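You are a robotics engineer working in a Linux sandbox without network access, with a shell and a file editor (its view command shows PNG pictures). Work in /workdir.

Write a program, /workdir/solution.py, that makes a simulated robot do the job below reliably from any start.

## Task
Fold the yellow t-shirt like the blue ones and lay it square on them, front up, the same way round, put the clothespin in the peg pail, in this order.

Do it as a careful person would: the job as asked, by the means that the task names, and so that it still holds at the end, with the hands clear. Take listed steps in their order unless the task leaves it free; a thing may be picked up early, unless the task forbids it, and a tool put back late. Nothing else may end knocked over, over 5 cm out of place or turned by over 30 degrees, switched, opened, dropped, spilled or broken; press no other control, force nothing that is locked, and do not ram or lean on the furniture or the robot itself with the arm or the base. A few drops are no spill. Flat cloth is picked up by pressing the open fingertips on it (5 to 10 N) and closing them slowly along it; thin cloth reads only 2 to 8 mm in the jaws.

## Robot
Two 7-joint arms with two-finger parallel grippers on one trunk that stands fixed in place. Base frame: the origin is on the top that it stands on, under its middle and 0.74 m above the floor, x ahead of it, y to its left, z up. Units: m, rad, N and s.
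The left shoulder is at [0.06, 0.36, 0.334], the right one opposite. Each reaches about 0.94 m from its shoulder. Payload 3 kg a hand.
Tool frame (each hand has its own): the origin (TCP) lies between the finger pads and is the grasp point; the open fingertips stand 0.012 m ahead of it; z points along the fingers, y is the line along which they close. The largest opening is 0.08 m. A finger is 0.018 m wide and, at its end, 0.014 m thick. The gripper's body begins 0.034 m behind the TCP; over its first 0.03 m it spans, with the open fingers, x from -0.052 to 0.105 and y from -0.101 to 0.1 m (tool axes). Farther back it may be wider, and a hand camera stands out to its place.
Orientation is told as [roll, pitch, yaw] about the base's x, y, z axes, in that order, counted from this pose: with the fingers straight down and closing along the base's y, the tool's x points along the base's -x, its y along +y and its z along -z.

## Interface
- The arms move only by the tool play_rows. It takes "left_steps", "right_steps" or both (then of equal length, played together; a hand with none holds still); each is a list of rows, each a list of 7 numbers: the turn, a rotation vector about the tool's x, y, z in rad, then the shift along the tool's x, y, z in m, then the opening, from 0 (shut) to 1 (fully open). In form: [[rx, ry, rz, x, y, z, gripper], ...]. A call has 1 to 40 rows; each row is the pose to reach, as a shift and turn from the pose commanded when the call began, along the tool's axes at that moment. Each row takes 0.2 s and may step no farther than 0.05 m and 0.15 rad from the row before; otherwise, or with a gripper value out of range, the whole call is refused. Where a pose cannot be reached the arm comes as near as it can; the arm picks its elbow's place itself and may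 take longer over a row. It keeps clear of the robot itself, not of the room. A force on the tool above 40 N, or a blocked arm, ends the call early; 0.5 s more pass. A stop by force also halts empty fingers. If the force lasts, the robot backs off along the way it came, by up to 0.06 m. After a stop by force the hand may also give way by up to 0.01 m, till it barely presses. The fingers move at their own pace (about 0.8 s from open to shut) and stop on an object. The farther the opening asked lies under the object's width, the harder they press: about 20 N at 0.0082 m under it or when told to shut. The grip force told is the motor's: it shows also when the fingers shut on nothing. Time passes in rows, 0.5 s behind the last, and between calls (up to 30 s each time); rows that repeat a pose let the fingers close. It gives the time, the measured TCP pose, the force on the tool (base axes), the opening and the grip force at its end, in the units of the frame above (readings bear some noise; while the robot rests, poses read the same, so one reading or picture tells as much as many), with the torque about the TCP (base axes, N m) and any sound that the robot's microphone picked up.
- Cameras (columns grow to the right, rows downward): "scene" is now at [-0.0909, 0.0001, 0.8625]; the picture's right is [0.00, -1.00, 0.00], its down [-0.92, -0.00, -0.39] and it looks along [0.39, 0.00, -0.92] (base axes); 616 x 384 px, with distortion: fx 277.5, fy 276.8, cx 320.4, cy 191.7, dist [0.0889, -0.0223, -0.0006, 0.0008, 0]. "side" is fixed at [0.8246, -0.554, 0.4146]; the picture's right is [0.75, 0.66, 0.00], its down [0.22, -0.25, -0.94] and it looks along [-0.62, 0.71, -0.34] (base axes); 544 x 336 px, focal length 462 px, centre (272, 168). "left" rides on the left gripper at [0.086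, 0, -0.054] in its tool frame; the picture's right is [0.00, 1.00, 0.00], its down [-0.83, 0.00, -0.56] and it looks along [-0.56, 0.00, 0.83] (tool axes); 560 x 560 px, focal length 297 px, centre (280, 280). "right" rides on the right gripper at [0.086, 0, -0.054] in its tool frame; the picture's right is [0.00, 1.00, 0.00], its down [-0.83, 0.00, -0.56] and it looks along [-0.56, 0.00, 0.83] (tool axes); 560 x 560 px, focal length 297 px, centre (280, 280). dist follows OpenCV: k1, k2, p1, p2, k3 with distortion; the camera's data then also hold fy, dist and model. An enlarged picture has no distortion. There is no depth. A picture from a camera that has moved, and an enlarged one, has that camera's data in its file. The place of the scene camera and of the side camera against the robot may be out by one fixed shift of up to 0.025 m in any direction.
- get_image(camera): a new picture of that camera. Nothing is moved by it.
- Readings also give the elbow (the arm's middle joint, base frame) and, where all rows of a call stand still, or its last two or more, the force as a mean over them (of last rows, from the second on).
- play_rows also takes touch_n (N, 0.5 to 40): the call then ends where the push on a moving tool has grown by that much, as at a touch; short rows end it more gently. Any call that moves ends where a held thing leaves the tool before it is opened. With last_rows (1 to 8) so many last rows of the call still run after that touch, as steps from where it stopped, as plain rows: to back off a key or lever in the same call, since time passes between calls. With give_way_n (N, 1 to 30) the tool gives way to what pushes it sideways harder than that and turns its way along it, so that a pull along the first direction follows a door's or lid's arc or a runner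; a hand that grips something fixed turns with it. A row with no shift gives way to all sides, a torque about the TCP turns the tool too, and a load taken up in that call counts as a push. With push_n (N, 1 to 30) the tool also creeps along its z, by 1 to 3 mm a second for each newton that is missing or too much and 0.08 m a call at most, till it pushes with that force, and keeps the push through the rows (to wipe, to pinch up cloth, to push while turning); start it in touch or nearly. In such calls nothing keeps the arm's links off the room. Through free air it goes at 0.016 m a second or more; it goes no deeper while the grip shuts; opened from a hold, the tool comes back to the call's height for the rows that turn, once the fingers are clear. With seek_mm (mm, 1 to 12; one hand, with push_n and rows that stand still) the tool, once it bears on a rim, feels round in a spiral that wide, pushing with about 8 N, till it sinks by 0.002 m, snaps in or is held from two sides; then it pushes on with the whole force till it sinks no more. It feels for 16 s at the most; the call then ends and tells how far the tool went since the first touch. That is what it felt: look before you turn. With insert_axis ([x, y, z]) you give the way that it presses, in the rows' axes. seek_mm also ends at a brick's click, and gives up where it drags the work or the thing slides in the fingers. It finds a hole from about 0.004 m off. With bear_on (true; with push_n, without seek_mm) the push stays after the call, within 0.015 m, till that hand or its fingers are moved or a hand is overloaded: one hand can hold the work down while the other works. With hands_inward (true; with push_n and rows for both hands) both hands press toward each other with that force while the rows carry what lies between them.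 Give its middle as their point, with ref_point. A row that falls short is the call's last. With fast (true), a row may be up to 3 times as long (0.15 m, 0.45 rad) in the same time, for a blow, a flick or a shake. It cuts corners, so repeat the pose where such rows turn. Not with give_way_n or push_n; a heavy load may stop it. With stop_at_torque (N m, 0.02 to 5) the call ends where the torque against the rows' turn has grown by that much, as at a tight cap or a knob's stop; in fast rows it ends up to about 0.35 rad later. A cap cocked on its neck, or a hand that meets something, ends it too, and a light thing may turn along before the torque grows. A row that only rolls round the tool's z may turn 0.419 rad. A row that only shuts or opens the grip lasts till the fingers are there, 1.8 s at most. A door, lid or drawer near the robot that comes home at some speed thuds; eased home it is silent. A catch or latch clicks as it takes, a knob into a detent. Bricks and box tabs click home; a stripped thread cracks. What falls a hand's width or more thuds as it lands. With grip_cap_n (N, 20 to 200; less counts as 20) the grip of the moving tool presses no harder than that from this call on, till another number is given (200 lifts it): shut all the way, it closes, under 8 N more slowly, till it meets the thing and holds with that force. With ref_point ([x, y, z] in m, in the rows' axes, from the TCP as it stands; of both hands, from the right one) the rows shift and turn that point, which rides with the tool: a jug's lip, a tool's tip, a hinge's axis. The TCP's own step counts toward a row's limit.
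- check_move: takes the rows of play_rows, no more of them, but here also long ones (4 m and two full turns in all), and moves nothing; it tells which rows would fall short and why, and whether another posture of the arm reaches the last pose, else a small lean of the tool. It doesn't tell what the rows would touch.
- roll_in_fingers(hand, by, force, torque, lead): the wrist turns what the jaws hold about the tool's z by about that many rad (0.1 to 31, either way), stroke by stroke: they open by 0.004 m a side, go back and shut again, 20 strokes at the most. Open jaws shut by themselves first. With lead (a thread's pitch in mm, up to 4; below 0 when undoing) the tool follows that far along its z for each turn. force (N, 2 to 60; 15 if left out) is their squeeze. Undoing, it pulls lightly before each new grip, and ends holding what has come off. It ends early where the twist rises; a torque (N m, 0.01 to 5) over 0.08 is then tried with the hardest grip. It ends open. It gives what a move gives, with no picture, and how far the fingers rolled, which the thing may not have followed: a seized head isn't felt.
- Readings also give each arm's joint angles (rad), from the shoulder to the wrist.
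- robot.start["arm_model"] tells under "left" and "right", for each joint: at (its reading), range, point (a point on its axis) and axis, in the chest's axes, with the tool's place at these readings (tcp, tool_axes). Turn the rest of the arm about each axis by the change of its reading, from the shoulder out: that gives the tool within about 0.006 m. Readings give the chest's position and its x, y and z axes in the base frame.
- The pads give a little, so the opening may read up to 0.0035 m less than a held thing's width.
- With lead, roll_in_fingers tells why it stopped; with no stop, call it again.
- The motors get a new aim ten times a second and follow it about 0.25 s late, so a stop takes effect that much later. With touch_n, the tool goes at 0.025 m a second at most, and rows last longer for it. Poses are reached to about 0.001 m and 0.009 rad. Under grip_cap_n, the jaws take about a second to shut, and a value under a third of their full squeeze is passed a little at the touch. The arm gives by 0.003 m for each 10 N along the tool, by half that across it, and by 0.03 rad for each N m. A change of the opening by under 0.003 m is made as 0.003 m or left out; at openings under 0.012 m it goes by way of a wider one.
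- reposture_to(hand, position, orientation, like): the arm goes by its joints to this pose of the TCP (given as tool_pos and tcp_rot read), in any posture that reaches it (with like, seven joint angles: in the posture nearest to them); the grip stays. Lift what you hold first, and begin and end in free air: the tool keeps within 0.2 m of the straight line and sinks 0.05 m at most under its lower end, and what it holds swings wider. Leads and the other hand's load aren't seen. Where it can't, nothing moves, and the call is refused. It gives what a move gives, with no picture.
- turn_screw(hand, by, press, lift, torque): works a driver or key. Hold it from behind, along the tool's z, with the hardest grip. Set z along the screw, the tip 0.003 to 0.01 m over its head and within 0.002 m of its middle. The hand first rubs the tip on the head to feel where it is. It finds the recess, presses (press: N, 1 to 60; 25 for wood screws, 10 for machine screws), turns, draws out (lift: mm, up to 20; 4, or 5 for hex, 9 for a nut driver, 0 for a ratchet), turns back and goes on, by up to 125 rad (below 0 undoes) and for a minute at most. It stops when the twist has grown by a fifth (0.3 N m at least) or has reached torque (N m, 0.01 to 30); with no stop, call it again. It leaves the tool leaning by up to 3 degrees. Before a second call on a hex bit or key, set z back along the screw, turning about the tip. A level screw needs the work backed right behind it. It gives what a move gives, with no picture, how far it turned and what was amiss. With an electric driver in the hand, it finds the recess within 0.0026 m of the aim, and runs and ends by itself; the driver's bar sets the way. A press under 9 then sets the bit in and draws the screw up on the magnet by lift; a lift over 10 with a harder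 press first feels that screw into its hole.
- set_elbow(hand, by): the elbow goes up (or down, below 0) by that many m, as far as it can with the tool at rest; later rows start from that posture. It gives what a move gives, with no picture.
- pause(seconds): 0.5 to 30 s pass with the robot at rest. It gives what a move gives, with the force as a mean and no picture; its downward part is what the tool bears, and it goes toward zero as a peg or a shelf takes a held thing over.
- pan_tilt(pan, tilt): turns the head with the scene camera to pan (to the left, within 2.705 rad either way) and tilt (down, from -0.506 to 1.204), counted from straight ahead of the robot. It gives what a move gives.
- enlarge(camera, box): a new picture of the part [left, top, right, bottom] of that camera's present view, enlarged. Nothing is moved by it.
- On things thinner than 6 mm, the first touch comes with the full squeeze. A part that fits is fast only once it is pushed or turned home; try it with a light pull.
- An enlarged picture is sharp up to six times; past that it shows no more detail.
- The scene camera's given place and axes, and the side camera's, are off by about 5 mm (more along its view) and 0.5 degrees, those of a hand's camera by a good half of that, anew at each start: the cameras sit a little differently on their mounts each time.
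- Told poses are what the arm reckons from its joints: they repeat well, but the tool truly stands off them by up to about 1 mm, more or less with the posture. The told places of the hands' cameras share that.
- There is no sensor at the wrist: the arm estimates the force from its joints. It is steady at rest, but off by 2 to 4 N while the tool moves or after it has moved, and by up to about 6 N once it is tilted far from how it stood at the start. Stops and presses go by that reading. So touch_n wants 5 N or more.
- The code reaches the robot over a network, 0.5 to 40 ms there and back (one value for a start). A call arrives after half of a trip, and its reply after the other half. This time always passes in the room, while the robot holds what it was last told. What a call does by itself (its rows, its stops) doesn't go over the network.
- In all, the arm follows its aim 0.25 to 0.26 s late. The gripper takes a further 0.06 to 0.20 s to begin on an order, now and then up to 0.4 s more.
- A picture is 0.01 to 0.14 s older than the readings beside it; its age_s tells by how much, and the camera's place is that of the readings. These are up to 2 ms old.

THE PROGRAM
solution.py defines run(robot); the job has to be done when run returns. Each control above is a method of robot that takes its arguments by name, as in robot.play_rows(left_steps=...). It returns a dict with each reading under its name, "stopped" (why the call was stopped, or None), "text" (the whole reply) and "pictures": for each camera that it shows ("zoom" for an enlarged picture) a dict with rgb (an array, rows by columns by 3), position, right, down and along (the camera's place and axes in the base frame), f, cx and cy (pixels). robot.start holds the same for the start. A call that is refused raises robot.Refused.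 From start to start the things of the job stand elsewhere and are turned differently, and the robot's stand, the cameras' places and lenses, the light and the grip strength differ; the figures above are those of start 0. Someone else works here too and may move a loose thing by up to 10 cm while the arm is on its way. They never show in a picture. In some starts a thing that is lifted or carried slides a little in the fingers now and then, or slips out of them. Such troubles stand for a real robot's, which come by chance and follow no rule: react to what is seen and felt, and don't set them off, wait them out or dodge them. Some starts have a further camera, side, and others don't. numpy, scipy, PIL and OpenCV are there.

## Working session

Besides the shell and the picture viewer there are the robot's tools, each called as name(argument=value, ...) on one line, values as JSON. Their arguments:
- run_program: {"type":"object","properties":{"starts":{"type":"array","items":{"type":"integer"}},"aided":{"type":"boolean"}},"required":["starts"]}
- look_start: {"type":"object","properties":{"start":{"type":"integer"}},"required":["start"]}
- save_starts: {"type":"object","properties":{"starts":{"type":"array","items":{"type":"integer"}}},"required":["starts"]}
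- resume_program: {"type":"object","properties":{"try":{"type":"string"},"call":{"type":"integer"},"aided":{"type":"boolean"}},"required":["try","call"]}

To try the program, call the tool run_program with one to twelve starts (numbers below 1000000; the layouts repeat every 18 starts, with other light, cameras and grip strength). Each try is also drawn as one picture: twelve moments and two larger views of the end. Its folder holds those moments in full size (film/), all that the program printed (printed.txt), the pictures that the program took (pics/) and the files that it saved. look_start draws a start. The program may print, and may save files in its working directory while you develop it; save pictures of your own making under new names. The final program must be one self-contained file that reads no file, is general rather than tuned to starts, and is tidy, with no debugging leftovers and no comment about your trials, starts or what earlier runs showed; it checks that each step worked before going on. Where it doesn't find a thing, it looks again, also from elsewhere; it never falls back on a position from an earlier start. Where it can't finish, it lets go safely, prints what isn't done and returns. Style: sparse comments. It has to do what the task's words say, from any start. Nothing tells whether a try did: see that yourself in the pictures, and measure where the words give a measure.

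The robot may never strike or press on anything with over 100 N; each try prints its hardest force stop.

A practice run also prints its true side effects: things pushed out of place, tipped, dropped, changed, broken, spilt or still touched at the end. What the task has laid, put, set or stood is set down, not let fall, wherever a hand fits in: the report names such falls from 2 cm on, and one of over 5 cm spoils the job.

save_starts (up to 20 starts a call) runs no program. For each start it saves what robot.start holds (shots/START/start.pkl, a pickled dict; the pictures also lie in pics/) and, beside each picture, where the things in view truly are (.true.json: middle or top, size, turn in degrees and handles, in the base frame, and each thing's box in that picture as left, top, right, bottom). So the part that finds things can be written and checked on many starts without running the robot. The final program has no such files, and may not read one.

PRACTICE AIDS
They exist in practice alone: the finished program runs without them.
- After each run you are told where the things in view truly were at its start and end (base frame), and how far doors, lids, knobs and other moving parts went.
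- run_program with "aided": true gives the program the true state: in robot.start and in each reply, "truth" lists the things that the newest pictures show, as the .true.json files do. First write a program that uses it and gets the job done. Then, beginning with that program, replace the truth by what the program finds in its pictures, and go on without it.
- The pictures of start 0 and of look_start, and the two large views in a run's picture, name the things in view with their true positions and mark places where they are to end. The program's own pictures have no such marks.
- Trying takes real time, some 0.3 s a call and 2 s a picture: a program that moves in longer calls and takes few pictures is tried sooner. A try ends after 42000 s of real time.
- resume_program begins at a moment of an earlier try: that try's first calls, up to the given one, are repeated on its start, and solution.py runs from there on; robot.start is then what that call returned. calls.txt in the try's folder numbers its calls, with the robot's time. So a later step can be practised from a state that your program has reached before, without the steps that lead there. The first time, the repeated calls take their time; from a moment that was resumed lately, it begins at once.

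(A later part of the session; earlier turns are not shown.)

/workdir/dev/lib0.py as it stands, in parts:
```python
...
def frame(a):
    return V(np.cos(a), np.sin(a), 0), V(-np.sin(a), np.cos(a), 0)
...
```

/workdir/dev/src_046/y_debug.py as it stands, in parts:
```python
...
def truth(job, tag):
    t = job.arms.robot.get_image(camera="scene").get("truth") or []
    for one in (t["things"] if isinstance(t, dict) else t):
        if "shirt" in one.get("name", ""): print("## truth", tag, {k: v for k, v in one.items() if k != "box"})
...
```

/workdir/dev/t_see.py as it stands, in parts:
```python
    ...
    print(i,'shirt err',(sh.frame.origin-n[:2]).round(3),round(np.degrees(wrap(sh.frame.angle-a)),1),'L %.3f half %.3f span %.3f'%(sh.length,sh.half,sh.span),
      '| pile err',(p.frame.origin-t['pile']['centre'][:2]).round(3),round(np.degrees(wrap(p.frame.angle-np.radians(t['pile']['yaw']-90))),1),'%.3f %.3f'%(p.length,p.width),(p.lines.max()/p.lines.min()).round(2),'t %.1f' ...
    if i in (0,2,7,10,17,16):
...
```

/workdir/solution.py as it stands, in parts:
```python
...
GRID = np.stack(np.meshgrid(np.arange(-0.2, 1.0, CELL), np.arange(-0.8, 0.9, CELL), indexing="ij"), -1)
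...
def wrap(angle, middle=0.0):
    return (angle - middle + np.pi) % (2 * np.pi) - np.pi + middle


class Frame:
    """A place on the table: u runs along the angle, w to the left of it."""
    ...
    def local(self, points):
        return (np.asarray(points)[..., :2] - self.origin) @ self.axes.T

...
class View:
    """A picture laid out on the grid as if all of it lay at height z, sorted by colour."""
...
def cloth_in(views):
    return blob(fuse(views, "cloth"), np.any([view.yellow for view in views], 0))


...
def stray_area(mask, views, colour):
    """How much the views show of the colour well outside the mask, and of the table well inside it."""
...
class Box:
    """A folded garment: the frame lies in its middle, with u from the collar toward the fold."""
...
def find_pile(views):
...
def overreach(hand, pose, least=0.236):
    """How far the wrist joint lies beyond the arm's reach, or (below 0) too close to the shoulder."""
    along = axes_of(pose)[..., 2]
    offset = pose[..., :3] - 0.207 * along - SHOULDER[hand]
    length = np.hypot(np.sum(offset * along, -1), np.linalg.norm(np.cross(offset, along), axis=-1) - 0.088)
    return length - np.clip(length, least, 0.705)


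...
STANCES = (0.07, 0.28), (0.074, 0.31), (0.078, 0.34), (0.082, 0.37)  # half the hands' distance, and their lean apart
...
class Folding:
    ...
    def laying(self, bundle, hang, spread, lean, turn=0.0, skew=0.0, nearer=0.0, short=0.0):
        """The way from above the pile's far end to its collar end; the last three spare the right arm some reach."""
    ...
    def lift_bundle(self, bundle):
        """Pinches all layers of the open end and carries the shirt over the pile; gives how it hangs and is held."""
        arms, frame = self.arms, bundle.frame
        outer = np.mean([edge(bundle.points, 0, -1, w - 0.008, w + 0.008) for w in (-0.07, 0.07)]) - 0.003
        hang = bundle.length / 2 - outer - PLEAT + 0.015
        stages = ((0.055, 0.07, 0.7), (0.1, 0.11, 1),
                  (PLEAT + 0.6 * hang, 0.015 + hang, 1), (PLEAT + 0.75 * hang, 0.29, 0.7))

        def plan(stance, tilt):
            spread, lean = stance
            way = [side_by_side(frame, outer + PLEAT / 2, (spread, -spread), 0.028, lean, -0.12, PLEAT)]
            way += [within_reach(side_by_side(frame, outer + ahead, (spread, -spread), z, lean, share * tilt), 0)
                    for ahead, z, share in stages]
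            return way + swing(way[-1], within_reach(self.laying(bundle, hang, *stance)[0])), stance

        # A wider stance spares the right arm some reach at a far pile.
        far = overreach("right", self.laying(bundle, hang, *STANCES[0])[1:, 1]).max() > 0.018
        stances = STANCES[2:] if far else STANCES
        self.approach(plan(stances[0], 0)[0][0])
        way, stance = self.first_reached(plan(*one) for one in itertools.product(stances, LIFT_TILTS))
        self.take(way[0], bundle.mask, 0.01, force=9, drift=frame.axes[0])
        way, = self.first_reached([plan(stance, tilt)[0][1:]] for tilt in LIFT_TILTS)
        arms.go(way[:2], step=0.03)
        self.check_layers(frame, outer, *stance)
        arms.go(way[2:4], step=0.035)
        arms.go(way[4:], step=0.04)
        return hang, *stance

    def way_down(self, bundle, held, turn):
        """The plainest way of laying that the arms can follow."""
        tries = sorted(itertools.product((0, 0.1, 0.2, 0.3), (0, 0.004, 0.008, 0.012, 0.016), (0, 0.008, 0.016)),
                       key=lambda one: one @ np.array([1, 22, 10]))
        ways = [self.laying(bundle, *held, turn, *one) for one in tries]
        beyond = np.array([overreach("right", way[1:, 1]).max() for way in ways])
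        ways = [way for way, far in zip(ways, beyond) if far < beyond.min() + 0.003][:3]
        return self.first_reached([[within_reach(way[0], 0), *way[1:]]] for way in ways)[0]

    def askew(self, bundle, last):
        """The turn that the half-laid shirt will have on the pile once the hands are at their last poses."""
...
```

run_program(starts=[145,154,155,158,161,172,173,163,151,152,157,156])

```text
start 145: the program ran to its end; ended at 188 s after 110 calls; force stops 0; side effects: none; picture: runs/047_start145/film.png
truly, at the start (base frame, m): small yellow t-shirt middle [0.376, -0.198, 0.002], its own corners (two of the hem, then the upper outer ends) [[0.607, -0.365, 0.002], [0.608, -0.032, 0.002], [0.262, 0.055, 0.003], [0.261, -0.45, 0.003]], the middle of its top edge [0.173, -0.197, 0.002], 100% lying open; clothespin middle [0.085, 0.127, 0.005], turned -64.0 degrees; peg pail middle [0.218, 0.263, 0.043], turned -6.0 degrees; small folded blue t-shirt middle [0.485, 0.231, 0.031], turned 102.0 degrees; small folded blue t-shirt middle [0.475, 0.219, 0.01], turned 99.0 degrees
truly, at the end (base frame, m): small yellow t-shirt middle [0.488, 0.229, 0.055], its own corners (two of the hem, then the upper outer ends) [[0.403, 0.18, 0.049], [0.401, 0.218, 0.057], [0.472, 0.155, 0.058], [0.468, 0.271, 0.051]], the middle of its top edge [0.397, 0.212, 0.046], 25% lying open; clothespin middle [0.213, 0.271, 0.009], turned -59.0 degrees; peg pail middle [0.218, 0.263, 0.043], turned -6.0 degrees; small folded blue t-shirt middle [0.489, 0.234, 0.031], turned 108.0 degrees; small folded blue t-shirt middle [0.478, 0.219, 0.01], turned 100.0 degrees
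done: the shirt lies square on the pile
done: the clothespin is in the pail

start 154: the program ran to its end; ended at 207 s after 116 calls; force stops 0; side effects: none; picture: runs/047_start154/film.png
truly, at the start (base frame, m): small yellow t-shirt middle [0.339, 0.105, 0.002], its own corners (two of the hem, then the upper outer ends) [[0.385, -0.177, 0.002], [0.621, 0.058, 0.002], [0.437, 0.364, 0.003], [0.08, 0.008, 0.003]], the middle of its top edge [0.196, 0.248, 0.002], 100% lying open; clothespin middle [0.298, 0.483, 0.005], turned -27.0 degrees; peg pail middle [0.406, 0.596, 0.043], turned 78.0 degrees; small folded blue t-shirt middle [0.604, 0.413, 0.031], turned 30.0 degrees; small folded blue t-shirt middle [0.598, 0.42, 0.01], turned 28.0 degrees
truly, at the end (base frame, m): small yellow t-shirt middle [0.609, 0.395, 0.055], its own corners (two of the hem, then the upper outer ends) [[0.552, 0.476, 0.043], [0.574, 0.474, 0.053], [0.556, 0.409, 0.05], [0.65, 0.454, 0.063]], the middle of its top edge [0.568, 0.486, 0.043], 25% lying open; clothespin middle [0.399, 0.596, 0.009], turned 22.0 degrees; peg pail middle [0.406, 0.596, 0.043], turned 78.0 degrees; small folded blue t-shirt middle [0.604, 0.413, 0.031], turned 30.0 degrees; small folded blue t-shirt middle [0.598, 0.42, 0.01], turned 28.0 degrees
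done: the shirt lies square on the pile
done: the clothespin is in the pail

start 155: the program ran to its end; ended at 220 s after 121 calls; force stops 0; side effects: none; picture: runs/047_start155/film.png
truly, at the start (base frame, m): small yellow t-shirt middle [0.317, 0.119, 0.002], its own corners (two of the hem, then the upper outer ends) [[0.393, -0.156, 0.002], [0.602, 0.103, 0.002], [0.387, 0.387, 0.003], [0.07, -0.006, 0.003]], the middle of its top edge [0.16, 0.246, 0.002], 100% lying open; clothespin middle [0.28, 0.48, 0.005], turned 73.0 degrees; peg pail middle [0.493, 0.562, 0.043], turned 46.0 degrees
truly, at the end (base frame, m): small yellow t-shirt middle [0.688, 0.396, 0.055], its own corners (two of the hem, then the upper outer ends) [[0.606, 0.397, 0.05], [0.626, 0.454, 0.054], [0.646, 0.356, 0.05], [0.675, 0.465, 0.059]], the middle of its top edge [0.611, 0.447, 0.043], 25% lying open; clothespin middle [0.49, 0.566, 0.009], turned 25.0 degrees; peg pail middle [0.493, 0.562, 0.043], turned 46.0 degrees; small folded blue t-shirt middle [0.683, 0.401, 0.031], turned 67.0 degrees; small folded blue t-shirt middle [0.672, 0.401, 0.01], turned 64.0 degrees
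done: the shirt lies square on the pile
done: the clothespin is in the pail

start 158: the program ran to its end; ended at 210 s after 115 calls; force stops 0; side effects: none; picture: runs/047_start158/film.png
truly, at the start (base frame, m): small yellow t-shirt middle [0.366, -0.149, 0.002], its own corners (two of the hem, then the upper outer ends) [[0.604, -0.307, 0.002], [0.591, 0.026, 0.002], [0.242, 0.098, 0.003], [0.261, -0.406, 0.003]], the middle of its top edge [0.163, -0.157, 0.002], 100% lying open; clothespin middle [0.197, 0.093, 0.005], turned -135.0 degrees; peg pail middle [0.249, 0.316, 0.043], turned -100.0 degrees; small folded blue t-shirt middle [0.488, 0.251, 0.031], turned 92.0 degrees; small folded blue t-shirt middle [0.477, 0.245, 0.01], turned 90.0 degrees
truly, at the end (base frame, m): small yellow t-shirt middle [0.495, 0.252, 0.055], its own corners (two of the hem, then the upper outer ends) [[0.401, 0.239, 0.049], [0.402, 0.26, 0.048], [0.466, 0.182, 0.061], [0.506, 0.256, 0.046]], the middle of its top edge [0.397, 0.235, 0.051], 23% lying open; clothespin middle [0.247, 0.318, 0.009], turned -30.0 degrees; peg pail middle [0.249, 0.316, 0.043], turned -100.0 degrees; small folded blue t-shirt middle [0.488, 0.251, 0.031], turned 93.0 degrees; small folded blue t-shirt middle [0.477, 0.245, 0.01], turned 90.0 degrees
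done: the shirt lies square on the pile
done: the clothespin is in the pail

start 161: the program ran to its end; ended at 196 s after 124 calls; force stops 0; side effects: none; picture: runs/047_start161/film.png
truly, at the start (base frame, m): small yellow t-shirt middle [0.356, -0.142, 0.002], its own corners (two of the hem, then the upper outer ends) [[0.591, -0.303, 0.002], [0.583, 0.03, 0.002], [0.235, 0.107, 0.003], [0.247, -0.397, 0.002]], the middle of its top edge [0.153, -0.147, 0.002], 100% lying open; clothespin middle [0.01, 0.203, 0.005], turned -32.0 degrees; peg pail middle [0.247, 0.377, 0.043], turned 103.0 degrees; small folded blue t-shirt middle [0.491, 0.221, 0.031], turned 100.0 degrees; small folded blue t-shirt middle [0.48, 0.209, 0.01], turned 97.0 degrees
truly, at the end (base frame, m): small yellow t-shirt middle [0.498, 0.222, 0.054], its own corners (two of the hem, then the upper outer ends) [[0.41, 0.201, 0.056], [0.412, 0.226, 0.057], [0.466, 0.152, 0.057], [0.492, 0.277, 0.051]], the middle of its top edge [0.395, 0.196, 0.045], 25% lying open; clothespin middle [0.25, 0.381, 0.009], turned -30.0 degrees; peg pail middle [0.247, 0.377, 0.043], turned 103.0 degrees; small folded blue t-shirt middle [0.491, 0.221, 0.031], turned 100.0 degrees; small folded blue t-shirt middle [0.48, 0.209, 0.01], turned 97.0 degrees
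done: the shirt lies square on the pile
done: the clothespin is in the pail

start 172: the program ran to its end; ended at 190 s after 107 calls; force stops 0; side effects: none; picture: runs/047_start172/film.png
truly, at the start (base frame, m): small yellow t-shirt middle [0.339, 0.105, 0.002], its own corners (two of the hem, then the upper outer ends) [[0.385, -0.177, 0.002], [0.621, 0.058, 0.002], [0.437, 0.364, 0.003], [0.08, 0.008, 0.003]], the middle of its top edge [0.196, 0.248, 0.002], 100% lying open; clothespin middle [0.298, 0.483, 0.005], turned -27.0 degrees; peg pail middle [0.406, 0.596, 0.043], turned 78.0 degrees
truly, at the end (base frame, m): small yellow t-shirt middle [0.605, 0.395, 0.056], its own corners (two of the hem, then the upper outer ends) [[0.548, 0.476, 0.049], [0.599, 0.486, 0.051], [0.614, 0.395, 0.052], [0.645, 0.454, 0.057]], the middle of its top edge [0.565, 0.487, 0.063], 24% lying open; clothespin middle [0.411, 0.594, 0.01], turned 36.0 degrees; peg pail middle [0.406, 0.596, 0.043], turned 78.0 degrees; small folded blue t-shirt middle [0.604, 0.413, 0.031], turned 30.0 degrees; small folded blue t-shirt middle [0.598, 0.42, 0.01], turned 28.0 degrees
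done: the shirt lies square on the pile
done: the clothespin is in the pail

start 173: the program ran to its end; ended at 220 s after 122 calls; force stops 1, the hardest at 40 N; side effects: none; picture: runs/047_start173/film.png
truly, at the start (base frame, m): small yellow t-shirt middle [0.317, 0.119, 0.002], its own corners (two of the hem, then the upper outer ends) [[0.393, -0.156, 0.002], [0.602, 0.103, 0.002], [0.387, 0.387, 0.003], [0.07, -0.006, 0.003]], the middle of its top edge [0.16, 0.246, 0.002], 100% lying open; clothespin middle [0.28, 0.48, 0.005], turned 73.0 degrees; peg pail middle [0.493, 0.562, 0.043], turned 46.0 degrees; small folded blue t-shirt middle [0.683, 0.401, 0.031], turned 67.0 degrees
truly, at the end (base frame, m): small yellow t-shirt middle [0.684, 0.386, 0.055], its own corners (two of the hem, then the upper outer ends) [[0.59, 0.393, 0.05], [0.607, 0.455, 0.052], [0.658, 0.333, 0.051], [0.69, 0.456, 0.061]], the middle of its top edge [0.589, 0.422, 0.046], 25% lying open; clothespin middle [0.492, 0.557, 0.009], turned 32.0 degrees; peg pail middle [0.493, 0.562, 0.043], turned 46.0 degrees; small folded blue t-shirt middle [0.683, 0.401, 0.031], turned 67.0 degrees; small folded blue t-shirt middle [0.672, 0.401, 0.01], turned 64.0 degrees
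done: the shirt lies square on the pile
done: the clothespin is in the pail

start 163: the program ran to its end; ended at 204 s after 112 calls; force stops 0; side effects: none; picture: runs/047_start163/film.png
truly, at the start (base frame, m): small yellow t-shirt middle [0.376, -0.198, 0.002], its own corners (two of the hem, then the upper outer ends) [[0.607, -0.365, 0.002], [0.608, -0.032, 0.002], [0.262, 0.055, 0.003], [0.26, -0.45, 0.003]], the middle of its top edge [0.173, -0.197, 0.002], 100% lying open; clothespin middle [0.085, 0.127, 0.005], turned -64.0 degrees; peg pail middle [0.218, 0.263, 0.043], turned -6.0 degrees; small folded blue t-shirt middle [0.485, 0.231, 0.031], turned 102.0 degrees; small folded blue t-shirt middle [0.475, 0.219, 0.01], turned 99.0 degrees
truly, at the end (base frame, m): small yellow t-shirt middle [0.478, 0.234, 0.056], its own corners (two of the hem, then the upper outer ends) [[0.399, 0.179, 0.051], [0.391, 0.232, 0.046], [0.466, 0.164, 0.058], [0.472, 0.232, 0.056]], the middle of its top edge [0.385, 0.213, 0.044], 25% lying open; clothespin middle [0.212, 0.269, 0.009], turned -61.0 degrees; peg pail middle [0.218, 0.263, 0.043], turned -6.0 degrees; small folded blue t-shirt middle [0.485, 0.231, 0.031], turned 101.0 degrees; small folded blue t-shirt middle [0.475, 0.219, 0.01], turned 99.0 degrees
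done: the shirt lies square on the pile
done: the clothespin is in the pail

start 151: the program ran to its end; ended at 203 s after 116 calls; force stops 0; side effects: none; picture: runs/047_start151/film.png
truly, at the start (base frame, m): small yellow t-shirt middle [0.339, 0.109, 0.002], its own corners (two of the hem, then the upper outer ends) [[0.408, -0.168, 0.002], [0.623, 0.086, 0.002], [0.414, 0.375, 0.003], [0.089, -0.01, 0.003]], the middle of its top edge [0.184, 0.24, 0.002], 100% lying open; clothespin middle [0.219, 0.595, 0.005], turned 127.0 degrees; peg pail middle [0.41, 0.525, 0.043], turned -109.0 degrees
truly, at the end (base frame, m): small yellow t-shirt middle [0.707, 0.367, 0.055], its own corners (two of the hem, then the upper outer ends) [[0.614, 0.401, 0.048], [0.633, 0.427, 0.054], [0.698, 0.355, 0.047], [0.718, 0.438, 0.056]], the middle of its top edge [0.626, 0.432, 0.05], 24% lying open; clothespin middle [0.405, 0.522, 0.009], turned 31.0 degrees; peg pail middle [0.41, 0.525, 0.043], turned -109.0 degrees; small folded blue t-shirt middle [0.703, 0.369, 0.031], turned 57.0 degrees; small folded blue t-shirt middle [0.687, 0.368, 0.01], turned 54.0 degrees
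done: the shirt lies square on the pile
done: the clothespin is in the pail

start 152: the program ran to its end; ended at 204 s after 115 calls; force stops 0; side effects: none; picture: runs/047_start152/film.png
truly, at the start (base frame, m): small yellow t-shirt middle [0.385, -0.174, 0.002], its own corners (two of the hem, then the upper outer ends) [[0.623, -0.331, 0.002], [0.609, 0.002, 0.002], [0.26, 0.073, 0.003], [0.281, -0.431, 0.003]], the middle of its top edge [0.182, -0.183, 0.002], 100% lying open; clothespin middle [0.126, 0.07, 0.005], turned -74.0 degrees; peg pail middle [0.231, 0.306, 0.043], turned -82.0 degrees; small folded blue t-shirt middle [0.48, 0.317, 0.031], turned 62.0 degrees; small folded blue t-shirt middle [0.471, 0.313, 0.01], turned 59.0 degrees
truly, at the end (base frame, m): small yellow t-shirt middle [0.489, 0.31, 0.055], its own corners (two of the hem, then the upper outer ends) [[0.382, 0.34, 0.058], [0.404, 0.371, 0.045], [0.439, 0.259, 0.06], [0.509, 0.353, 0.05]], the middle of its top edge [0.399, 0.35, 0.056], 25% lying open; clothespin middle [0.232, 0.306, 0.009], turned -31.0 degrees; peg pail middle [0.231, 0.306, 0.043], turned -82.0 degrees; small folded blue t-shirt middle [0.48, 0.317, 0.031], turned 62.0 degrees; small folded blue t-shirt middle [0.471, 0.313, 0.01], turned 59.0 degrees
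done: the shirt lies square on the pile
done: the clothespin is in the pail

start 157: the program ran to its end; ended at 204 s after 111 calls; force stops 0; side effects: none; picture: runs/047_start157/film.png
truly, at the start (base frame, m): small yellow t-shirt middle [0.312, 0.089, 0.002], its own corners (two of the hem, then the upper outer ends) [[0.358, -0.192, 0.002], [0.594, 0.043, 0.002], [0.41, 0.349, 0.003], [0.053, -0.008, 0.003]], the middle of its top edge [0.169, 0.233, 0.002], 100% lying open; clothespin middle [0.273, 0.488, 0.005], turned 107.0 degrees; peg pail middle [0.449, 0.503, 0.043], turned 93.0 degrees; small folded blue t-shirt middle [0.674, 0.318, 0.031], turned 29.0 degrees; small folded blue t-shirt middle [0.667, 0.324, 0.01], turned 26.0 degrees
truly, at the end (base frame, m): small yellow t-shirt middle [0.68, 0.313, 0.054], its own corners (two of the hem, then the upper outer ends) [[0.616, 0.386, 0.057], [0.671, 0.407, 0.056], [0.623, 0.317, 0.05], [0.726, 0.364, 0.065]], the middle of its top edge [0.64, 0.404, 0.044], 26% lying open; clothespin middle [0.444, 0.497, 0.009], turned 27.0 degrees; peg pail middle [0.449, 0.503, 0.043], turned 93.0 degrees; small folded blue t-shirt middle [0.676, 0.318, 0.031], turned 29.0 degrees; small folded blue t-shirt middle [0.668, 0.325, 0.01], turned 27.0 degrees
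done: the shirt lies square on the pile
done: the clothespin is in the pail

start 156: the program ran to its end; ended at 291 s after 162 calls; force stops 0; side effects: none; picture: runs/047_start156/film.png
truly, at the start (base frame, m): small yellow t-shirt middle [0.36, -0.099, 0.002], its own corners (two of the hem, then the upper outer ends) [[0.632, -0.183, 0.002], [0.527, 0.133, 0.002], [0.178, 0.105, 0.002], [0.33, -0.374, 0.003]], the middle of its top edge [0.168, -0.162, 0.002], 100% lying open; clothespin middle [0.074, 0.193, 0.005], turned -140.0 degrees; peg pail middle [0.232, 0.315, 0.043], turned 10.0 degrees; small folded blue t-shirt middle [0.49, 0.344, 0.031], turned 79.0 degrees; small folded blue t-shirt middle [0.48, 0.346, 0.01], turned 76.0 degrees
truly, at the end (base frame, m): small yellow t-shirt middle [0.499, 0.342, 0.055], its own corners (two of the hem, then the upper outer ends) [[0.408, 0.352, 0.052], [0.413, 0.372, 0.054], [0.466, 0.277, 0.06], [0.503, 0.392, 0.05]], the middle of its top edge [0.392, 0.363, 0.046], 24% lying open; clothespin middle [0.232, 0.313, 0.009], turned -30.0 degrees; peg pail middle [0.232, 0.315, 0.043], turned 10.0 degrees; small folded blue t-shirt middle [0.49, 0.344, 0.031], turned 79.0 degrees; small folded blue t-shirt middle [0.48, 0.346, 0.01], turned 76.0 degrees
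done: the shirt lies square on the pile
done: the clothespin is in the pail
```

```bash
cd /workdir/dev; cp ../solution.py final_047.py; cp -r src src_047; cat verify.py; python verify.py 047 145 154 155 158 161 172 173 163 151 152 157 156; for s in 145 154 155 158 161 172 173 163 151 152 157 156; do echo "$s: $(grep -v '^done' ../runs/047_start$s/printed.txt | tr '\n' '|')"; done
```

```text
from moved import *
import re,sys,cam as C
run=sys.argv[1]; rows=[]
def rect(c,f,z,R=0.145,N=420):
    s=np.linspace(-R,R,N); P=f.origin+s[:,None,None]*f.axes[0]+s[None,:,None]*f.axes[1]
    im=cv2.remap(c['rgb'],project(c,np.dstack([P,np.full(P.shape[:2],z)])),None,cv2.INTER_CUBIC)[...,::-1].copy()
    im=np.clip(255*(im/255.)**0.7,0,255).astype(np.uint8)
    k=lambda v:int(round((v+R)/(2*R)*(N-1)))
    cv2.rectangle(im,(k(-0.0945),k(-0.1145)),(k(0.0945),k(0.1145)),(0,0,255),1); return im
for s in sys.argv[2:]:
    d=f'../runs/{run}_start{s}'; b=C.truth(int(s)%18).get('pile')
    f=Frame(b['centre'],np.radians(b['yaw']-90))
    P=[p[:-4] for p in sorted(glob.glob(d+'/pics/*.png')) if '000_' not in p]
    k=next(i for i,p in enumerate(P) if 'scene' in p and int(p.split('/')[-1][:3])>50)
    laid=[load(p) for p in P[k-2:k]]
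    box=Box(cloth_in([View(c,0.054) for c in laid]),f.angle); off=f.local(box.frame.origin)
    print(s,'size diff %+.3f %+.3f'%(box.length-0.229,box.width-0.189),'edges collar %+.3f fold %+.3f sides %+.3f %+.3f'%(box.length/2-off[0]-0.1145,box.length/2+off[0]-0.1145,box.width/2+off[1]-0.0945,box.width/2-off[1]-0.0945),'turn %+.1f'%np.degrees(wrap(box.frame.angle-f.angle)),'out %.3f'%(np.abs(f.local(GRID[box.mask]))-[0.1145,0.0945]).max())
    im=np.hstack([rect(c,f,0.056,N=300) for c in laid]); cv2.putText(im,s,(5,22),0,0.8,(0,255,255),2); rows.append(im)
rows+=[rows[0]*0]*(-len(rows)%3)
cv2.imwrite('../pics/sheet.png',np.vstack([np.hstack(rows[i:i+3]) for i in range(0,len(rows),3)]))
145 size diff -0.023 -0.012 edges collar -0.008 fold -0.015 sides -0.011 -0.001 turn -0.3 out 0.003
154 size diff -0.022 -0.009 edges collar -0.022 fold +0.001 sides -0.012 +0.003 turn -5.6 out 0.012
155 size diff -0.016 -0.003 edges collar -0.008 fold -0.008 sides -0.008 +0.005 turn +6.0 out 0.006
158 size diff -0.021 -0.014 edges collar -0.013 fold -0.008 sides -0.005 -0.009 turn -1.0 out -0.003
161 size diff -0.012 -0.011 edges collar -0.005 fold -0.007 sides -0.002 -0.009 turn -1.9 out 0.001
172 size diff -0.017 -0.015 edges collar -0.019 fold +0.001 sides -0.017 +0.001 turn -1.7 out 0.009
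173 size diff -0.021 -0.005 edges collar -0.011 fold -0.009 sides -0.018 +0.014 turn +5.1 out 0.015
163 size diff -0.020 -0.002 edges collar +0.003 fold -0.022 sides +0.004 -0.006 turn +2.9 out 0.013
151 size diff -0.021 -0.012 edges collar -0.009 fold -0.012 sides -0.005 -0.007 turn +3.0 out 0.007
152 size diff -0.021 -0.006 edges collar -0.012 fold -0.009 sides -0.006 -0.000 turn -0.3 out 0.005
157 size diff -0.012 -0.001 edges collar -0.003 fold -0.009 sides +0.002 -0.003 turn -2.5 out 0.007
156 size diff -0.014 -0.008 edges collar -0.009 fold -0.005 sides -0.004 -0.005 turn -2.0 out 0.005
145: 
154: 
155: 
158: 
161: 
172: 
173: 
163: 
151: 
152: 
157: 
156: 
```

View /workdir/pics/sheet.png

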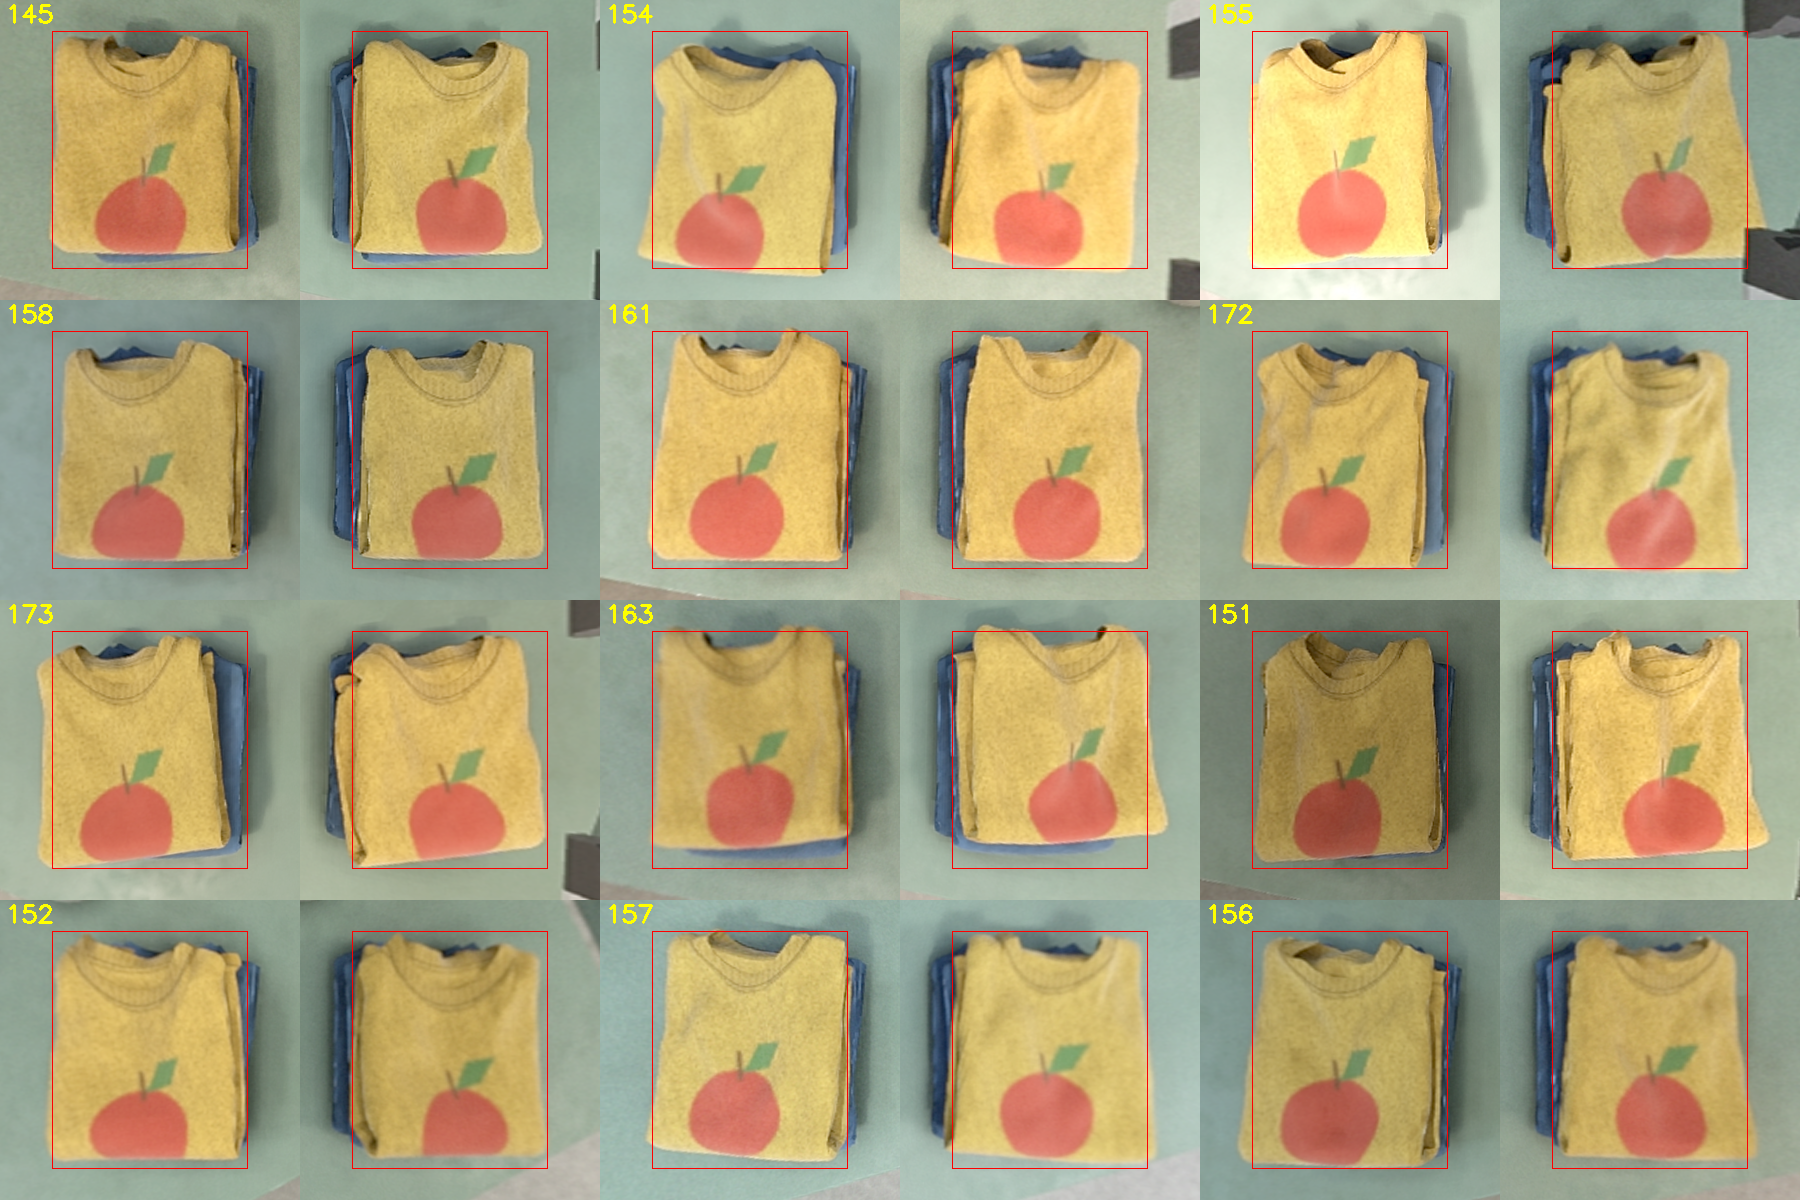

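```bash
cd /workdir/dev; cat moved.py; cat bycall.py; for s in 154 172 155 173; do echo == $s; grep -n "" ../runs/047_start$s/calls.txt | sed -n 56,92p | cut -c1-150; done | head -120
```

```text
import sys, json, glob, pickle, numpy as np, cv2
M={}; exec(compile(open('/workdir/solution.py').read(),'s','exec'),M); globals().update({k:v for k,v in M.items() if not k.startswith('__')})
def load(p):
    c=json.load(open(p+'.json')); c={k:(np.array(v) if isinstance(v,list) else v) for k,v in c.items()}
    c['rgb']=cv2.imread(p+'.png')[...,::-1].copy(); return c
def tile(run,cams,pics,z):
    mask=cloth_in([View(c,z) for c in pickle.load(open(f'../runs/{run}/{cams}.pkl','rb'))]); out=[]
    outside=clearance(mask)
    for p in pics:
        c=load(f'../runs/{run}/pics/{p}'); v=View(c,z); im=c['rgb'][...,::-1].copy()
        near=distance_from(c['position'])<0.28
        for m,col in ((v.yellow&(outside>0.014)&(outside<0.1)&near,(0,0,255)),(v.table&(outside<-0.014)&near,(255,0,0)),(np.abs(outside)<0.0025,(255,0,255))):
            px=project(c,np.column_stack([GRID[m],np.full(m.sum(),z)]))
            for q in px: cv2.circle(im,(int(q[0]),int(q[1])),1,col,-1)
        out.append(cv2.resize(im,(420,420)))
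    return np.hstack(out)
if __name__=='__main__':
    a=tile('019_start0','cams_03_turned',['030_left','031_right'],0.003)
    b=tile('019_start9','cams_01_shirt',['009_left','010_right'],0.003)
    cv2.imwrite('../pics/sheet.png',np.vstack([a,b]))
import cv2,glob,sys,numpy as np
def path(run,s,n):
    d=f'/workdir/runs/{run}_start{s}'
    calls=[int(l.split()[0]) for l in open(d+'/calls.txt') if 'get_image' in l]
    P=[p for p in sorted(glob.glob(d+'/pics/*.png')) if '/000_' not in p]
    return P[calls.index(n)]
if __name__=='__main__':
    size=int(sys.argv[1]); rows=[]
    for spec in sys.argv[2:]:
        run,s,ns=spec.split(':'); rows.append(np.hstack([cv2.resize(cv2.imread(path(run,s,int(n))),(size,size),interpolation=cv2.INTER_AREA) for n in ns.split(',')]))
    cv2.imwrite('/workdir/pics/sheet.png',np.vstack(rows))
== 154
56:56 121.2 s play_rows
57:57 121.2 s get_image
58:58 121.4 s get_image
59:59 121.8 s check_move
60:60 123.5 s play_rows
61:61 123.6 s check_move
62:62 125.6 s play_rows
63:63 125.6 s get_image
64:64 125.8 s get_image
65:65 127.2 s play_rows
66:66 129.3 s play_rows
67:67 129.4 s check_move
68:68 131.0 s play_rows
69:69 131.0 s get_image
70:70 131.2 s get_image
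71:71 133.2 s play_rows
72:72 139.5 s play_rows
73:73 139.5 s get_image
74:74 139.7 s get_image
75:75 141.5 s check_move
76:76 144.2 s play_rows
77:77 144.2 s get_image
78:78 144.4 s get_image
79:79 146.6 s play_rows
80:80 148.0 s check_move
81:81 150.3 s play_rows
82:82 150.3 s get_image
83:83 150.5 s get_image
84:84 152.6 s play_rows
85:85 156.3 s play_rows
86:86 156.3 s check_move
87:87 158.9 s play_rows
88:88 158.9 s get_image
89:89 159.1 s get_image
90:90 165.2 s play_rows
91:91 165.2 s get_image
92:92 165.2 s get_image
== 172
56:56 108.0 s check_move
57:57 109.8 s play_rows
58:58 109.9 s check_move
59:59 112.3 s play_rows
60:60 112.3 s get_image
61:61 112.5 s get_image
62:62 114.7 s play_rows
63:63 117.1 s play_rows
64:64 117.2 s check_move
65:65 118.5 s play_rows
66:66 118.5 s get_image
67:67 118.7 s get_image
68:68 120.6 s play_rows
69:69 126.9 s play_rows
70:70 126.9 s get_image
71:71 127.1 s get_image
72:72 128.8 s check_move
73:73 131.3 s play_rows
74:74 131.3 s get_image
75:75 131.5 s get_image
76:76 133.9 s play_rows
77:77 137.6 s play_rows
78:78 137.6 s check_move
79:79 140.4 s play_rows
80:80 140.4 s get_image
81:81 140.6 s get_image
82:82 146.8 s play_rows
83:83 146.8 s get_image
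84:84 146.9 s get_image
85:85 146.9 s get_image
86:86 153.7 s reposture_to
87:87 158.5 s reposture_to
88:88 160.4 s reposture_to
89:89 161.5 s check_move
90:90 165.4 s play_rows
91:91 165.4 s get_image
92:92 165.8 s check_move
== 155
56:56 124.9 s play_rows
57:57 124.9 s get_image
58:58 125.2 s get_image
59:59 125.6 s check_move
60:60 127.3 s play_rows
61:61 127.4 s check_move
62:62 129.3 s play_rows
63:63 129.3 s get_image
64:64 129.5 s get_image
65:65 131.0 s play_rows
66:66 133.9 s play_rows
67:67 134.0 s check_move
68:68 135.5 s play_rows
69:69 135.5 s get_image
70:70 135.8 s get_image
71:71 138.0 s play_rows
72:72 142.0 s play_rows
73:73 142.0 s get_image
74:74 142.1 s get_image
75:75 144.2 s check_move
76:76 147.7 s play_rows
77:77 147.7 s get_image
78:78 147.9 s get_image
79:79 150.6 s play_rows
80:80 151.9 s check_move
81:81 155.1 s play_rows
82:82 155.1 s get_image
83:83 155.3 s get_image
84:84 158.3 s play_rows
85:85 159.9 s check_move
86:86 163.0 s play_rows
87:87 163.1 s get_image
88:88 163.3 s get_image
89:89 165.5 s play_rows
90:90 169.6 s play_rows
91:91 169.7 s check_move
92:92 172.2 s play_rows
== 173
56:56 115.3 s play_rows
57:57 115.3 s get_image
58:58 115.5 s get_image
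59:59 115.9 s check_move
60:60 117.7 s play_rows
```

```bash
cd /workdir/runs; ls; ls 047_start155 047_start155/pics | head -120; grep -n -i "stop" 047_start173/calls.txt | cut -c1-300
```

```text
002_start7
003_start0
004_start0
005_start0
006_start0
007_start0
008_start0
009_start0
009_start15
010_start0
010_start12
010_start14
010_start15
010_start2
010_start3
010_start7
010_start8
011_start2
012_start8
013_start8
014_start8
015_start0
015_start16
015_start17
015_start4
016_start0
016_start17
016_start5
017_start0
017_start12
017_start17
017_start3
017_start4
017_start5
018_start0
018_start12
018_start13
018_start16
018_start17
018_start3
018_start5
018_start7
019_start0
019_start10
019_start11
019_start16
019_start2
019_start3
019_start4
019_start7
019_start8
019_start9
020_start0
020_start10
020_start11
020_start13
020_start2
020_start3
020_start4
020_start7
020_start8
020_start9
021_start0
021_start10
021_start11
021_start13
021_start17
021_start2
021_start3
021_start7
021_start8
021_start9
022_start0
022_start13
022_start17
022_start2
022_start6
022_start9
023_start0
023_start1
023_start12
023_start14
023_start15
023_start16
023_start17
023_start5
023_start6
023_start9
024_start0
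024_start14
024_start15
024_start16
024_start17
024_start18
024_start25
024_start33
024_start34
024_start35
024_start5
024_start7
026_start36
026_start37
026_start38
026_start39
026_start40
026_start43
026_start44
026_start45
026_start48
026_start49
026_start52
026_start53
027_start36
027_start39
027_start40
027_start53
028_start36
028_start39
028_start40
028_start53
029_start36
029_start39
029_start41
029_start53
030_start36
030_start38
030_start39
030_start41
030_start43
030_start46
030_start48
030_start51
030_start52
030_start53
031_start36
031_start41
031_start46
031_start51
031_start52
031_start53
032_start36
032_start41
032_start46
032_start51
032_start52
032_start53
033_start36
033_start39
033_start53
034_start54
034_start56
034_start57
034_start59
034_start61
034_start62
034_start64
034_start65
034_start66
034_start69
034_start70
034_start71
035_start54
036_start54
037_start54
038_start54
038_start57
038_start59
038_start61
038_start62
038_start64
038_start65
038_start70
039_start62
040_start62
041_start55
041_start58
041_start59
041_start60
041_start63
041_start66
041_start67
041_start68
042_start108
042_start109
042_start110
042_start111
042_start112
042_start113
042_start114
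042_start115
042_start116
042_start117
042_start118
042_start119
043_start116
044_start112
045_start62
046_start120
046_start121
046_start122
046_start123
046_start124
046_start125
046_start128
046_start130
046_start133
046_start134
046_start136
046_start137
047_start145
047_start151
047_start152
047_start154
047_start155
047_start156
047_start157
047_start158
047_start161
047_start163
047_start172
047_start173
047_start155:
calls.txt
film
film.png
pics
printed.txt
solution.py

047_start155/pics:
000_left.json
000_left.png
000_right.json
000_right.png
000_scene.json
000_scene.png
000_side.json
000_side.png
002_scene.json
002_scene.png
005_left.json
005_left.png
006_right.json
006_right.png
011_left.json
011_left.png
012_right.json
012_right.png
026_left.json
026_left.png
027_right.json
027_right.png
032_left.json
032_left.png
033_right.json
033_right.png
042_left.json
042_left.png
043_right.json
043_right.png
049_left.json
049_left.png
050_right.json
050_right.png
064_left.json
064_left.png
065_right.json
065_right.png
072_left.json
072_left.png
073_right.json
073_right.png
079_left.json
079_left.png
080_right.json
080_right.png
086_left.json
086_left.png
087_right.json
087_right.png
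090_left.json
090_left.png
091_right.json
091_right.png
095_left.json
095_left.png
096_right.json
096_right.png
101_left.json
101_left.png
102_right.json
102_right.png
107_left.json
107_left.png
108_right.json
108_right.png
114_left.json
114_left.png
115_right.json
115_right.png
117_scene.json
117_scene.png
118_left.json
118_left.png
119_right.json
119_right.png
126_left.json
126_left.png
137_left.json
137_left.png
143_left.json
143_left.png
```

```bash
cd /workdir/dev; cat > replaylay.py <<'E'
import sys, json, glob, types, numpy as np, cv2, cam as C
def load(p):
    c=json.load(open(p+'.json')); c={k:(np.array(v) if isinstance(v,list) else v) for k,v in c.items()}
    c['rgb']=cv2.imread(p+'.png')[...,::-1].copy(); return c
def replay(run,s,sheet=None):
    d=f'../runs/{run}_start{s}'
    src=open(d+'/solution.py').read().replace('        ways = [way for way, far in zip','        LOG.append(tries[np.flatnonzero(beyond < beyond.min() + 0.003)[0]])\n        ways = [way for way, far in zip')
    M={'LOG':[]}; exec(compile(src,'s','exec'),M); m=types.SimpleNamespace(**M)
    P=[p[:-4] for p in sorted(glob.glob(d+'/pics/*.png')) if '000_' not in p]
    k=next(i for i,p in enumerate(P) if 'scene' in p and int(p.split('/')[-1][:3])>50)
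    cams=[load(p) for p in P[:k]]
    pairs=[cams[i:i+2] for i in range(k-2,0,-2)][::-1]
    # find the pair that looks at the pile from 0.35 height with no yellow on it
    b=C.truth(int(s)%18)['pile']; f=m.Frame(b['centre'],np.radians(b['yaw']-90))
    idx=[i for i,pr in enumerate(pairs[:-1]) if min(c['position'][2] for c in pr)>0.38 and np.linalg.norm((pr[0]['position']+pr[1]['position'])[:2]/2-f.origin)<0.17]
    j=[i for i in idx if i>=5 and i+5<len(pairs)][-1]
    if j-4 in idx and 0: pass
    pile=m.find_pile([m.View(c,m.PILE_TOP-0.004) for c in pairs[j]])
    mask=m.cloth_in([m.View(c,0.01) for c in pairs[j+1]])
    _,(a,bb),deg=cv2.minAreaRect(m.GRID[mask].astype(np.float32)); bundle=m.Box(mask,np.radians(deg if a>bb else deg+90))
    hang=bundle.length+0.003-m.PLEAT+0.015
    room=types.SimpleNamespace(pile=pile); arms=types.SimpleNamespace(reaches=lambda *a:True); job=m.Folding(arms,room)
    views=[m.View(c,m.PILE_TOP-0.004) for c in pairs[j+4]]
    refound=m.stray_area(pile.mask,views,'blue')>0.00035
    if refound: room.pile=m.find_pile(views)
    far='far = overreach' in src and m.overreach("right", job.laying(bundle, hang, *m.STANCES[0])[1:, 1]).max() > 0.018
    held=(hang,*m.STANCES[2 if far else 0]); turn=0; out=[]
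    for pr in pairs[j+5:-1]:
        way=job.way_down(bundle,held,turn); arms.views=lambda z:[m.View(c,z) for c in pr]
        e=job.askew(bundle,way[-1]); out.append('turn %+.1f %s err %+.1f'%(np.degrees(turn),M['LOG'][-1],np.degrees(e))); turn-=0.8*e
    box=m.Box(m.cloth_in([m.View(c,0.054) for c in pairs[-1]]),f.angle)
    print(s,int(s)%18,'bundle %.3f %.3f'%(bundle.length,bundle.width),'pile err',f.local(room.pile.frame.origin).round(3),'%+.1f'%np.degrees(m.wrap(room.pile.frame.angle-f.angle)),'refound'*int(refound),'|',' ; '.join(out),'| final',f.local(box.frame.origin).round(3),'%+.1f'%np.degrees(m.wrap(box.frame.angle-f.angle)),'size %.3f %.3f'%(box.length,box.width))
    return m,f,pairs[j:]
if __name__=='__main__':
    for spec in sys.argv[1:]:
        run,ss=spec.split(':')
        for s in ss.split(','):
            try: replay(run,s)
            except Exception as e: print(s,'fail',repr(e))
E
timeout 570 python replaylay.py 047:154,172,155,173,151,145,163,158,161,152,157,156 046:136,137,133,120,121,122,123,124,125,128,130,134
```

```text
154 10 bundle 0.214 0.182 pile err [ 0.001 -0.005] +0.1  | turn +0.0 (0, 0.004, 0.016) err +0.7 ; turn -0.5 (0, 0.004, 0.016) err -1.9 | final [ 0.012 -0.007] -5.6 size 0.207 0.180
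172 10 bundle 0.217 0.175 pile err [ 0.005 -0.004] -0.4  | turn +0.0 (0, 0.004, 0.016) err -3.1 | final [ 0.01  -0.009] -1.7 size 0.212 0.174
155 11 bundle 0.225 0.178 pile err [ 0.003 -0.006] -0.5  | turn +0.0 (0.2, 0, 0) err -5.7 ; turn +4.5 (0.3, 0, 0) err -3.0 ; turn +7.0 (0.3, 0.008, 0) err -0.2 | final [-0.    -0.006] +6.0 size 0.213 0.186
173 11 bundle 0.212 0.178 pile err [ 0.003 -0.006] -0.6  | turn +0.0 (0.2, 0, 0) err -8.2 ; turn +6.6 (0.3, 0.004, 0) err -5.0 ; turn +10.6 (0.3, 0.016, 0) err -0.3 | final [ 0.001 -0.016] +5.1 size 0.208 0.184
151 7 bundle 0.215 0.179 pile err [ 0.002 -0.004] -0.4  | turn +0.0 (0.1, 0.004, 0) err +2.3 ; turn -1.8 (0, 0.004, 0) err +1.4 | final [-0.001  0.001] +3.0 size 0.208 0.177
145 1 bundle 0.208 0.179 pile err [ 0.002 -0.006] -0.6  | turn +0.0 (0, 0, 0) err +0.3 | final [-0.003 -0.005] -0.3 size 0.206 0.177
163 1 bundle 0.216 0.183 pile err [ 0.001 -0.005] -1.1  | turn +0.0 (0, 0, 0) err +2.5 ; turn -2.0 (0, 0, 0) err +0.6 | final [-0.012  0.005] +2.9 size 0.209 0.187
158 14 bundle 0.211 0.176 pile err [ 0.004 -0.003] -1.0  | turn +0.0 (0, 0, 0) err +2.8 ; turn -2.2 (0, 0, 0) err +0.5 | final [0.002 0.002] -1.0 size 0.208 0.175
161 17 bundle 0.215 0.176 pile err [0.002 0.   ] -0.8  | turn +0.0 (0, 0, 0) err +4.1 ; turn -3.2 (0, 0, 0) err +0.2 | final [-0.001  0.003] -1.9 size 0.217 0.178
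152 8 bundle 0.211 0.181 pile err [-0.    -0.006] -0.7  | turn +0.0 (0, 0, 0) err +3.0 ; turn -2.4 (0, 0, 0) err +0.1 | final [ 0.001 -0.003] -0.3 size 0.208 0.183
157 13 bundle 0.216 0.186 pile err [-0.    -0.002] +0.6  | turn +0.0 (0, 0, 0) err +0.4 | final [-0.003  0.002] -2.5 size 0.217 0.188
156 12 bundle 0.218 0.181 pile err [ 0.002 -0.005] -0.2  | turn +0.0 (0, 0, 0) err +5.9 ; turn -4.7 (0, 0, 0) err +1.2 | final [0.002 0.001] -2.0 size 0.215 0.181
136 10 bundle 0.209 0.193 pile err [-0.002 -0.009] -0.1  | turn +0.0 (0, 0.016, 0) err +0.7 | final [ 0.003 -0.018] -1.6 size 0.209 0.193
137 11 bundle 0.220 0.180 pile err [ 0.002 -0.004] -0.1  | turn +0.0 (0.2, 0.008, 0) err -7.1 ; turn +5.7 (0.3, 0.012, 0) err -4.0 ; turn +8.9 (0.3, 0.016, 0) err -2.2 | final [-0.007 -0.013] +1.8 size 0.214 0.190
133 7 bundle 0.214 0.178 pile err [ 0.001 -0.002] -0.3  | turn +0.0 (0.1, 0.004, 0) err -5.8 ; turn +4.7 (0.2, 0.004, 0) err -3.2 ; turn +7.2 (0.2, 0.004, 0) err -2.4 | final [ 0.    -0.003] +0.1 size 0.213 0.184
120 12 bundle 0.217 0.186 pile err [ 0.005 -0.002] +0.2  | turn +0.0 (0, 0, 0) err +3.5 ; turn -2.8 (0, 0, 0) err +1.2 | final [0.004 0.002] -0.0 size 0.214 0.189
121 13 bundle 0.211 0.179 pile err [ 0.004 -0.001] -0.2  | turn +0.0 (0, 0, 0) err -2.0 ; turn +1.6 (0, 0, 0) err +0.0 | final [0.    0.003] +1.5 size 0.205 0.177
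122 14 bundle 0.211 0.176 pile err [ 0.001 -0.007] -0.7  | turn +0.0 (0, 0, 0) err +4.7 ; turn -3.7 (0, 0, 0) err +0.4 | final [ 0.005 -0.002] -0.4 size 0.216 0.178
123 15 bundle 0.214 0.177 pile err [0.004 0.001] +0.3  | turn +0.0 (0, 0, 0) err +6.8 ; turn -5.5 (0, 0, 0) err +0.9 | final [0.004 0.002] +1.4 size 0.216 0.180
124 16 bundle 0.219 0.177 pile err [ 0.003 -0.002] +0.0  | turn +0.0 (0, 0, 0) err +2.1 ; turn -1.6 (0, 0, 0) err +0.3 | final [0.    0.005] +0.7 size 0.210 0.176
125 17 bundle 0.214 0.173 pile err [ 0.006 -0.004] -0.8  | turn +0.0 (0, 0, 0) err +2.1 ; turn -1.7 (0, 0, 0) err +0.4 | final [ 0.004 -0.   ] -0.8 size 0.206 0.175
128 2 bundle 0.220 0.181 pile err [ 0.004 -0.003] -0.2  | turn +0.0 (0, 0, 0) err +1.0 | final [0.007 0.003] +2.1 size 0.215 0.182
130 4 bundle 0.218 0.185 pile err [ 0.    -0.001] -0.3  | turn +0.0 (0, 0, 0) err +4.8 ; turn -3.8 (0, 0, 0) err +2.6 ; turn -5.9 (0, 0, 0) err +0.3 | final [0.003 0.001] -0.3 size 0.224 0.189
134 8 bundle 0.210 0.178 pile err [ 0.004 -0.004] -0.5  | turn +0.0 (0, 0, 0) err +8.5 ; turn -6.8 (0, 0, 0) err +0.2 | final [ 0.007 -0.001] +0.0 size 0.209 0.180
```

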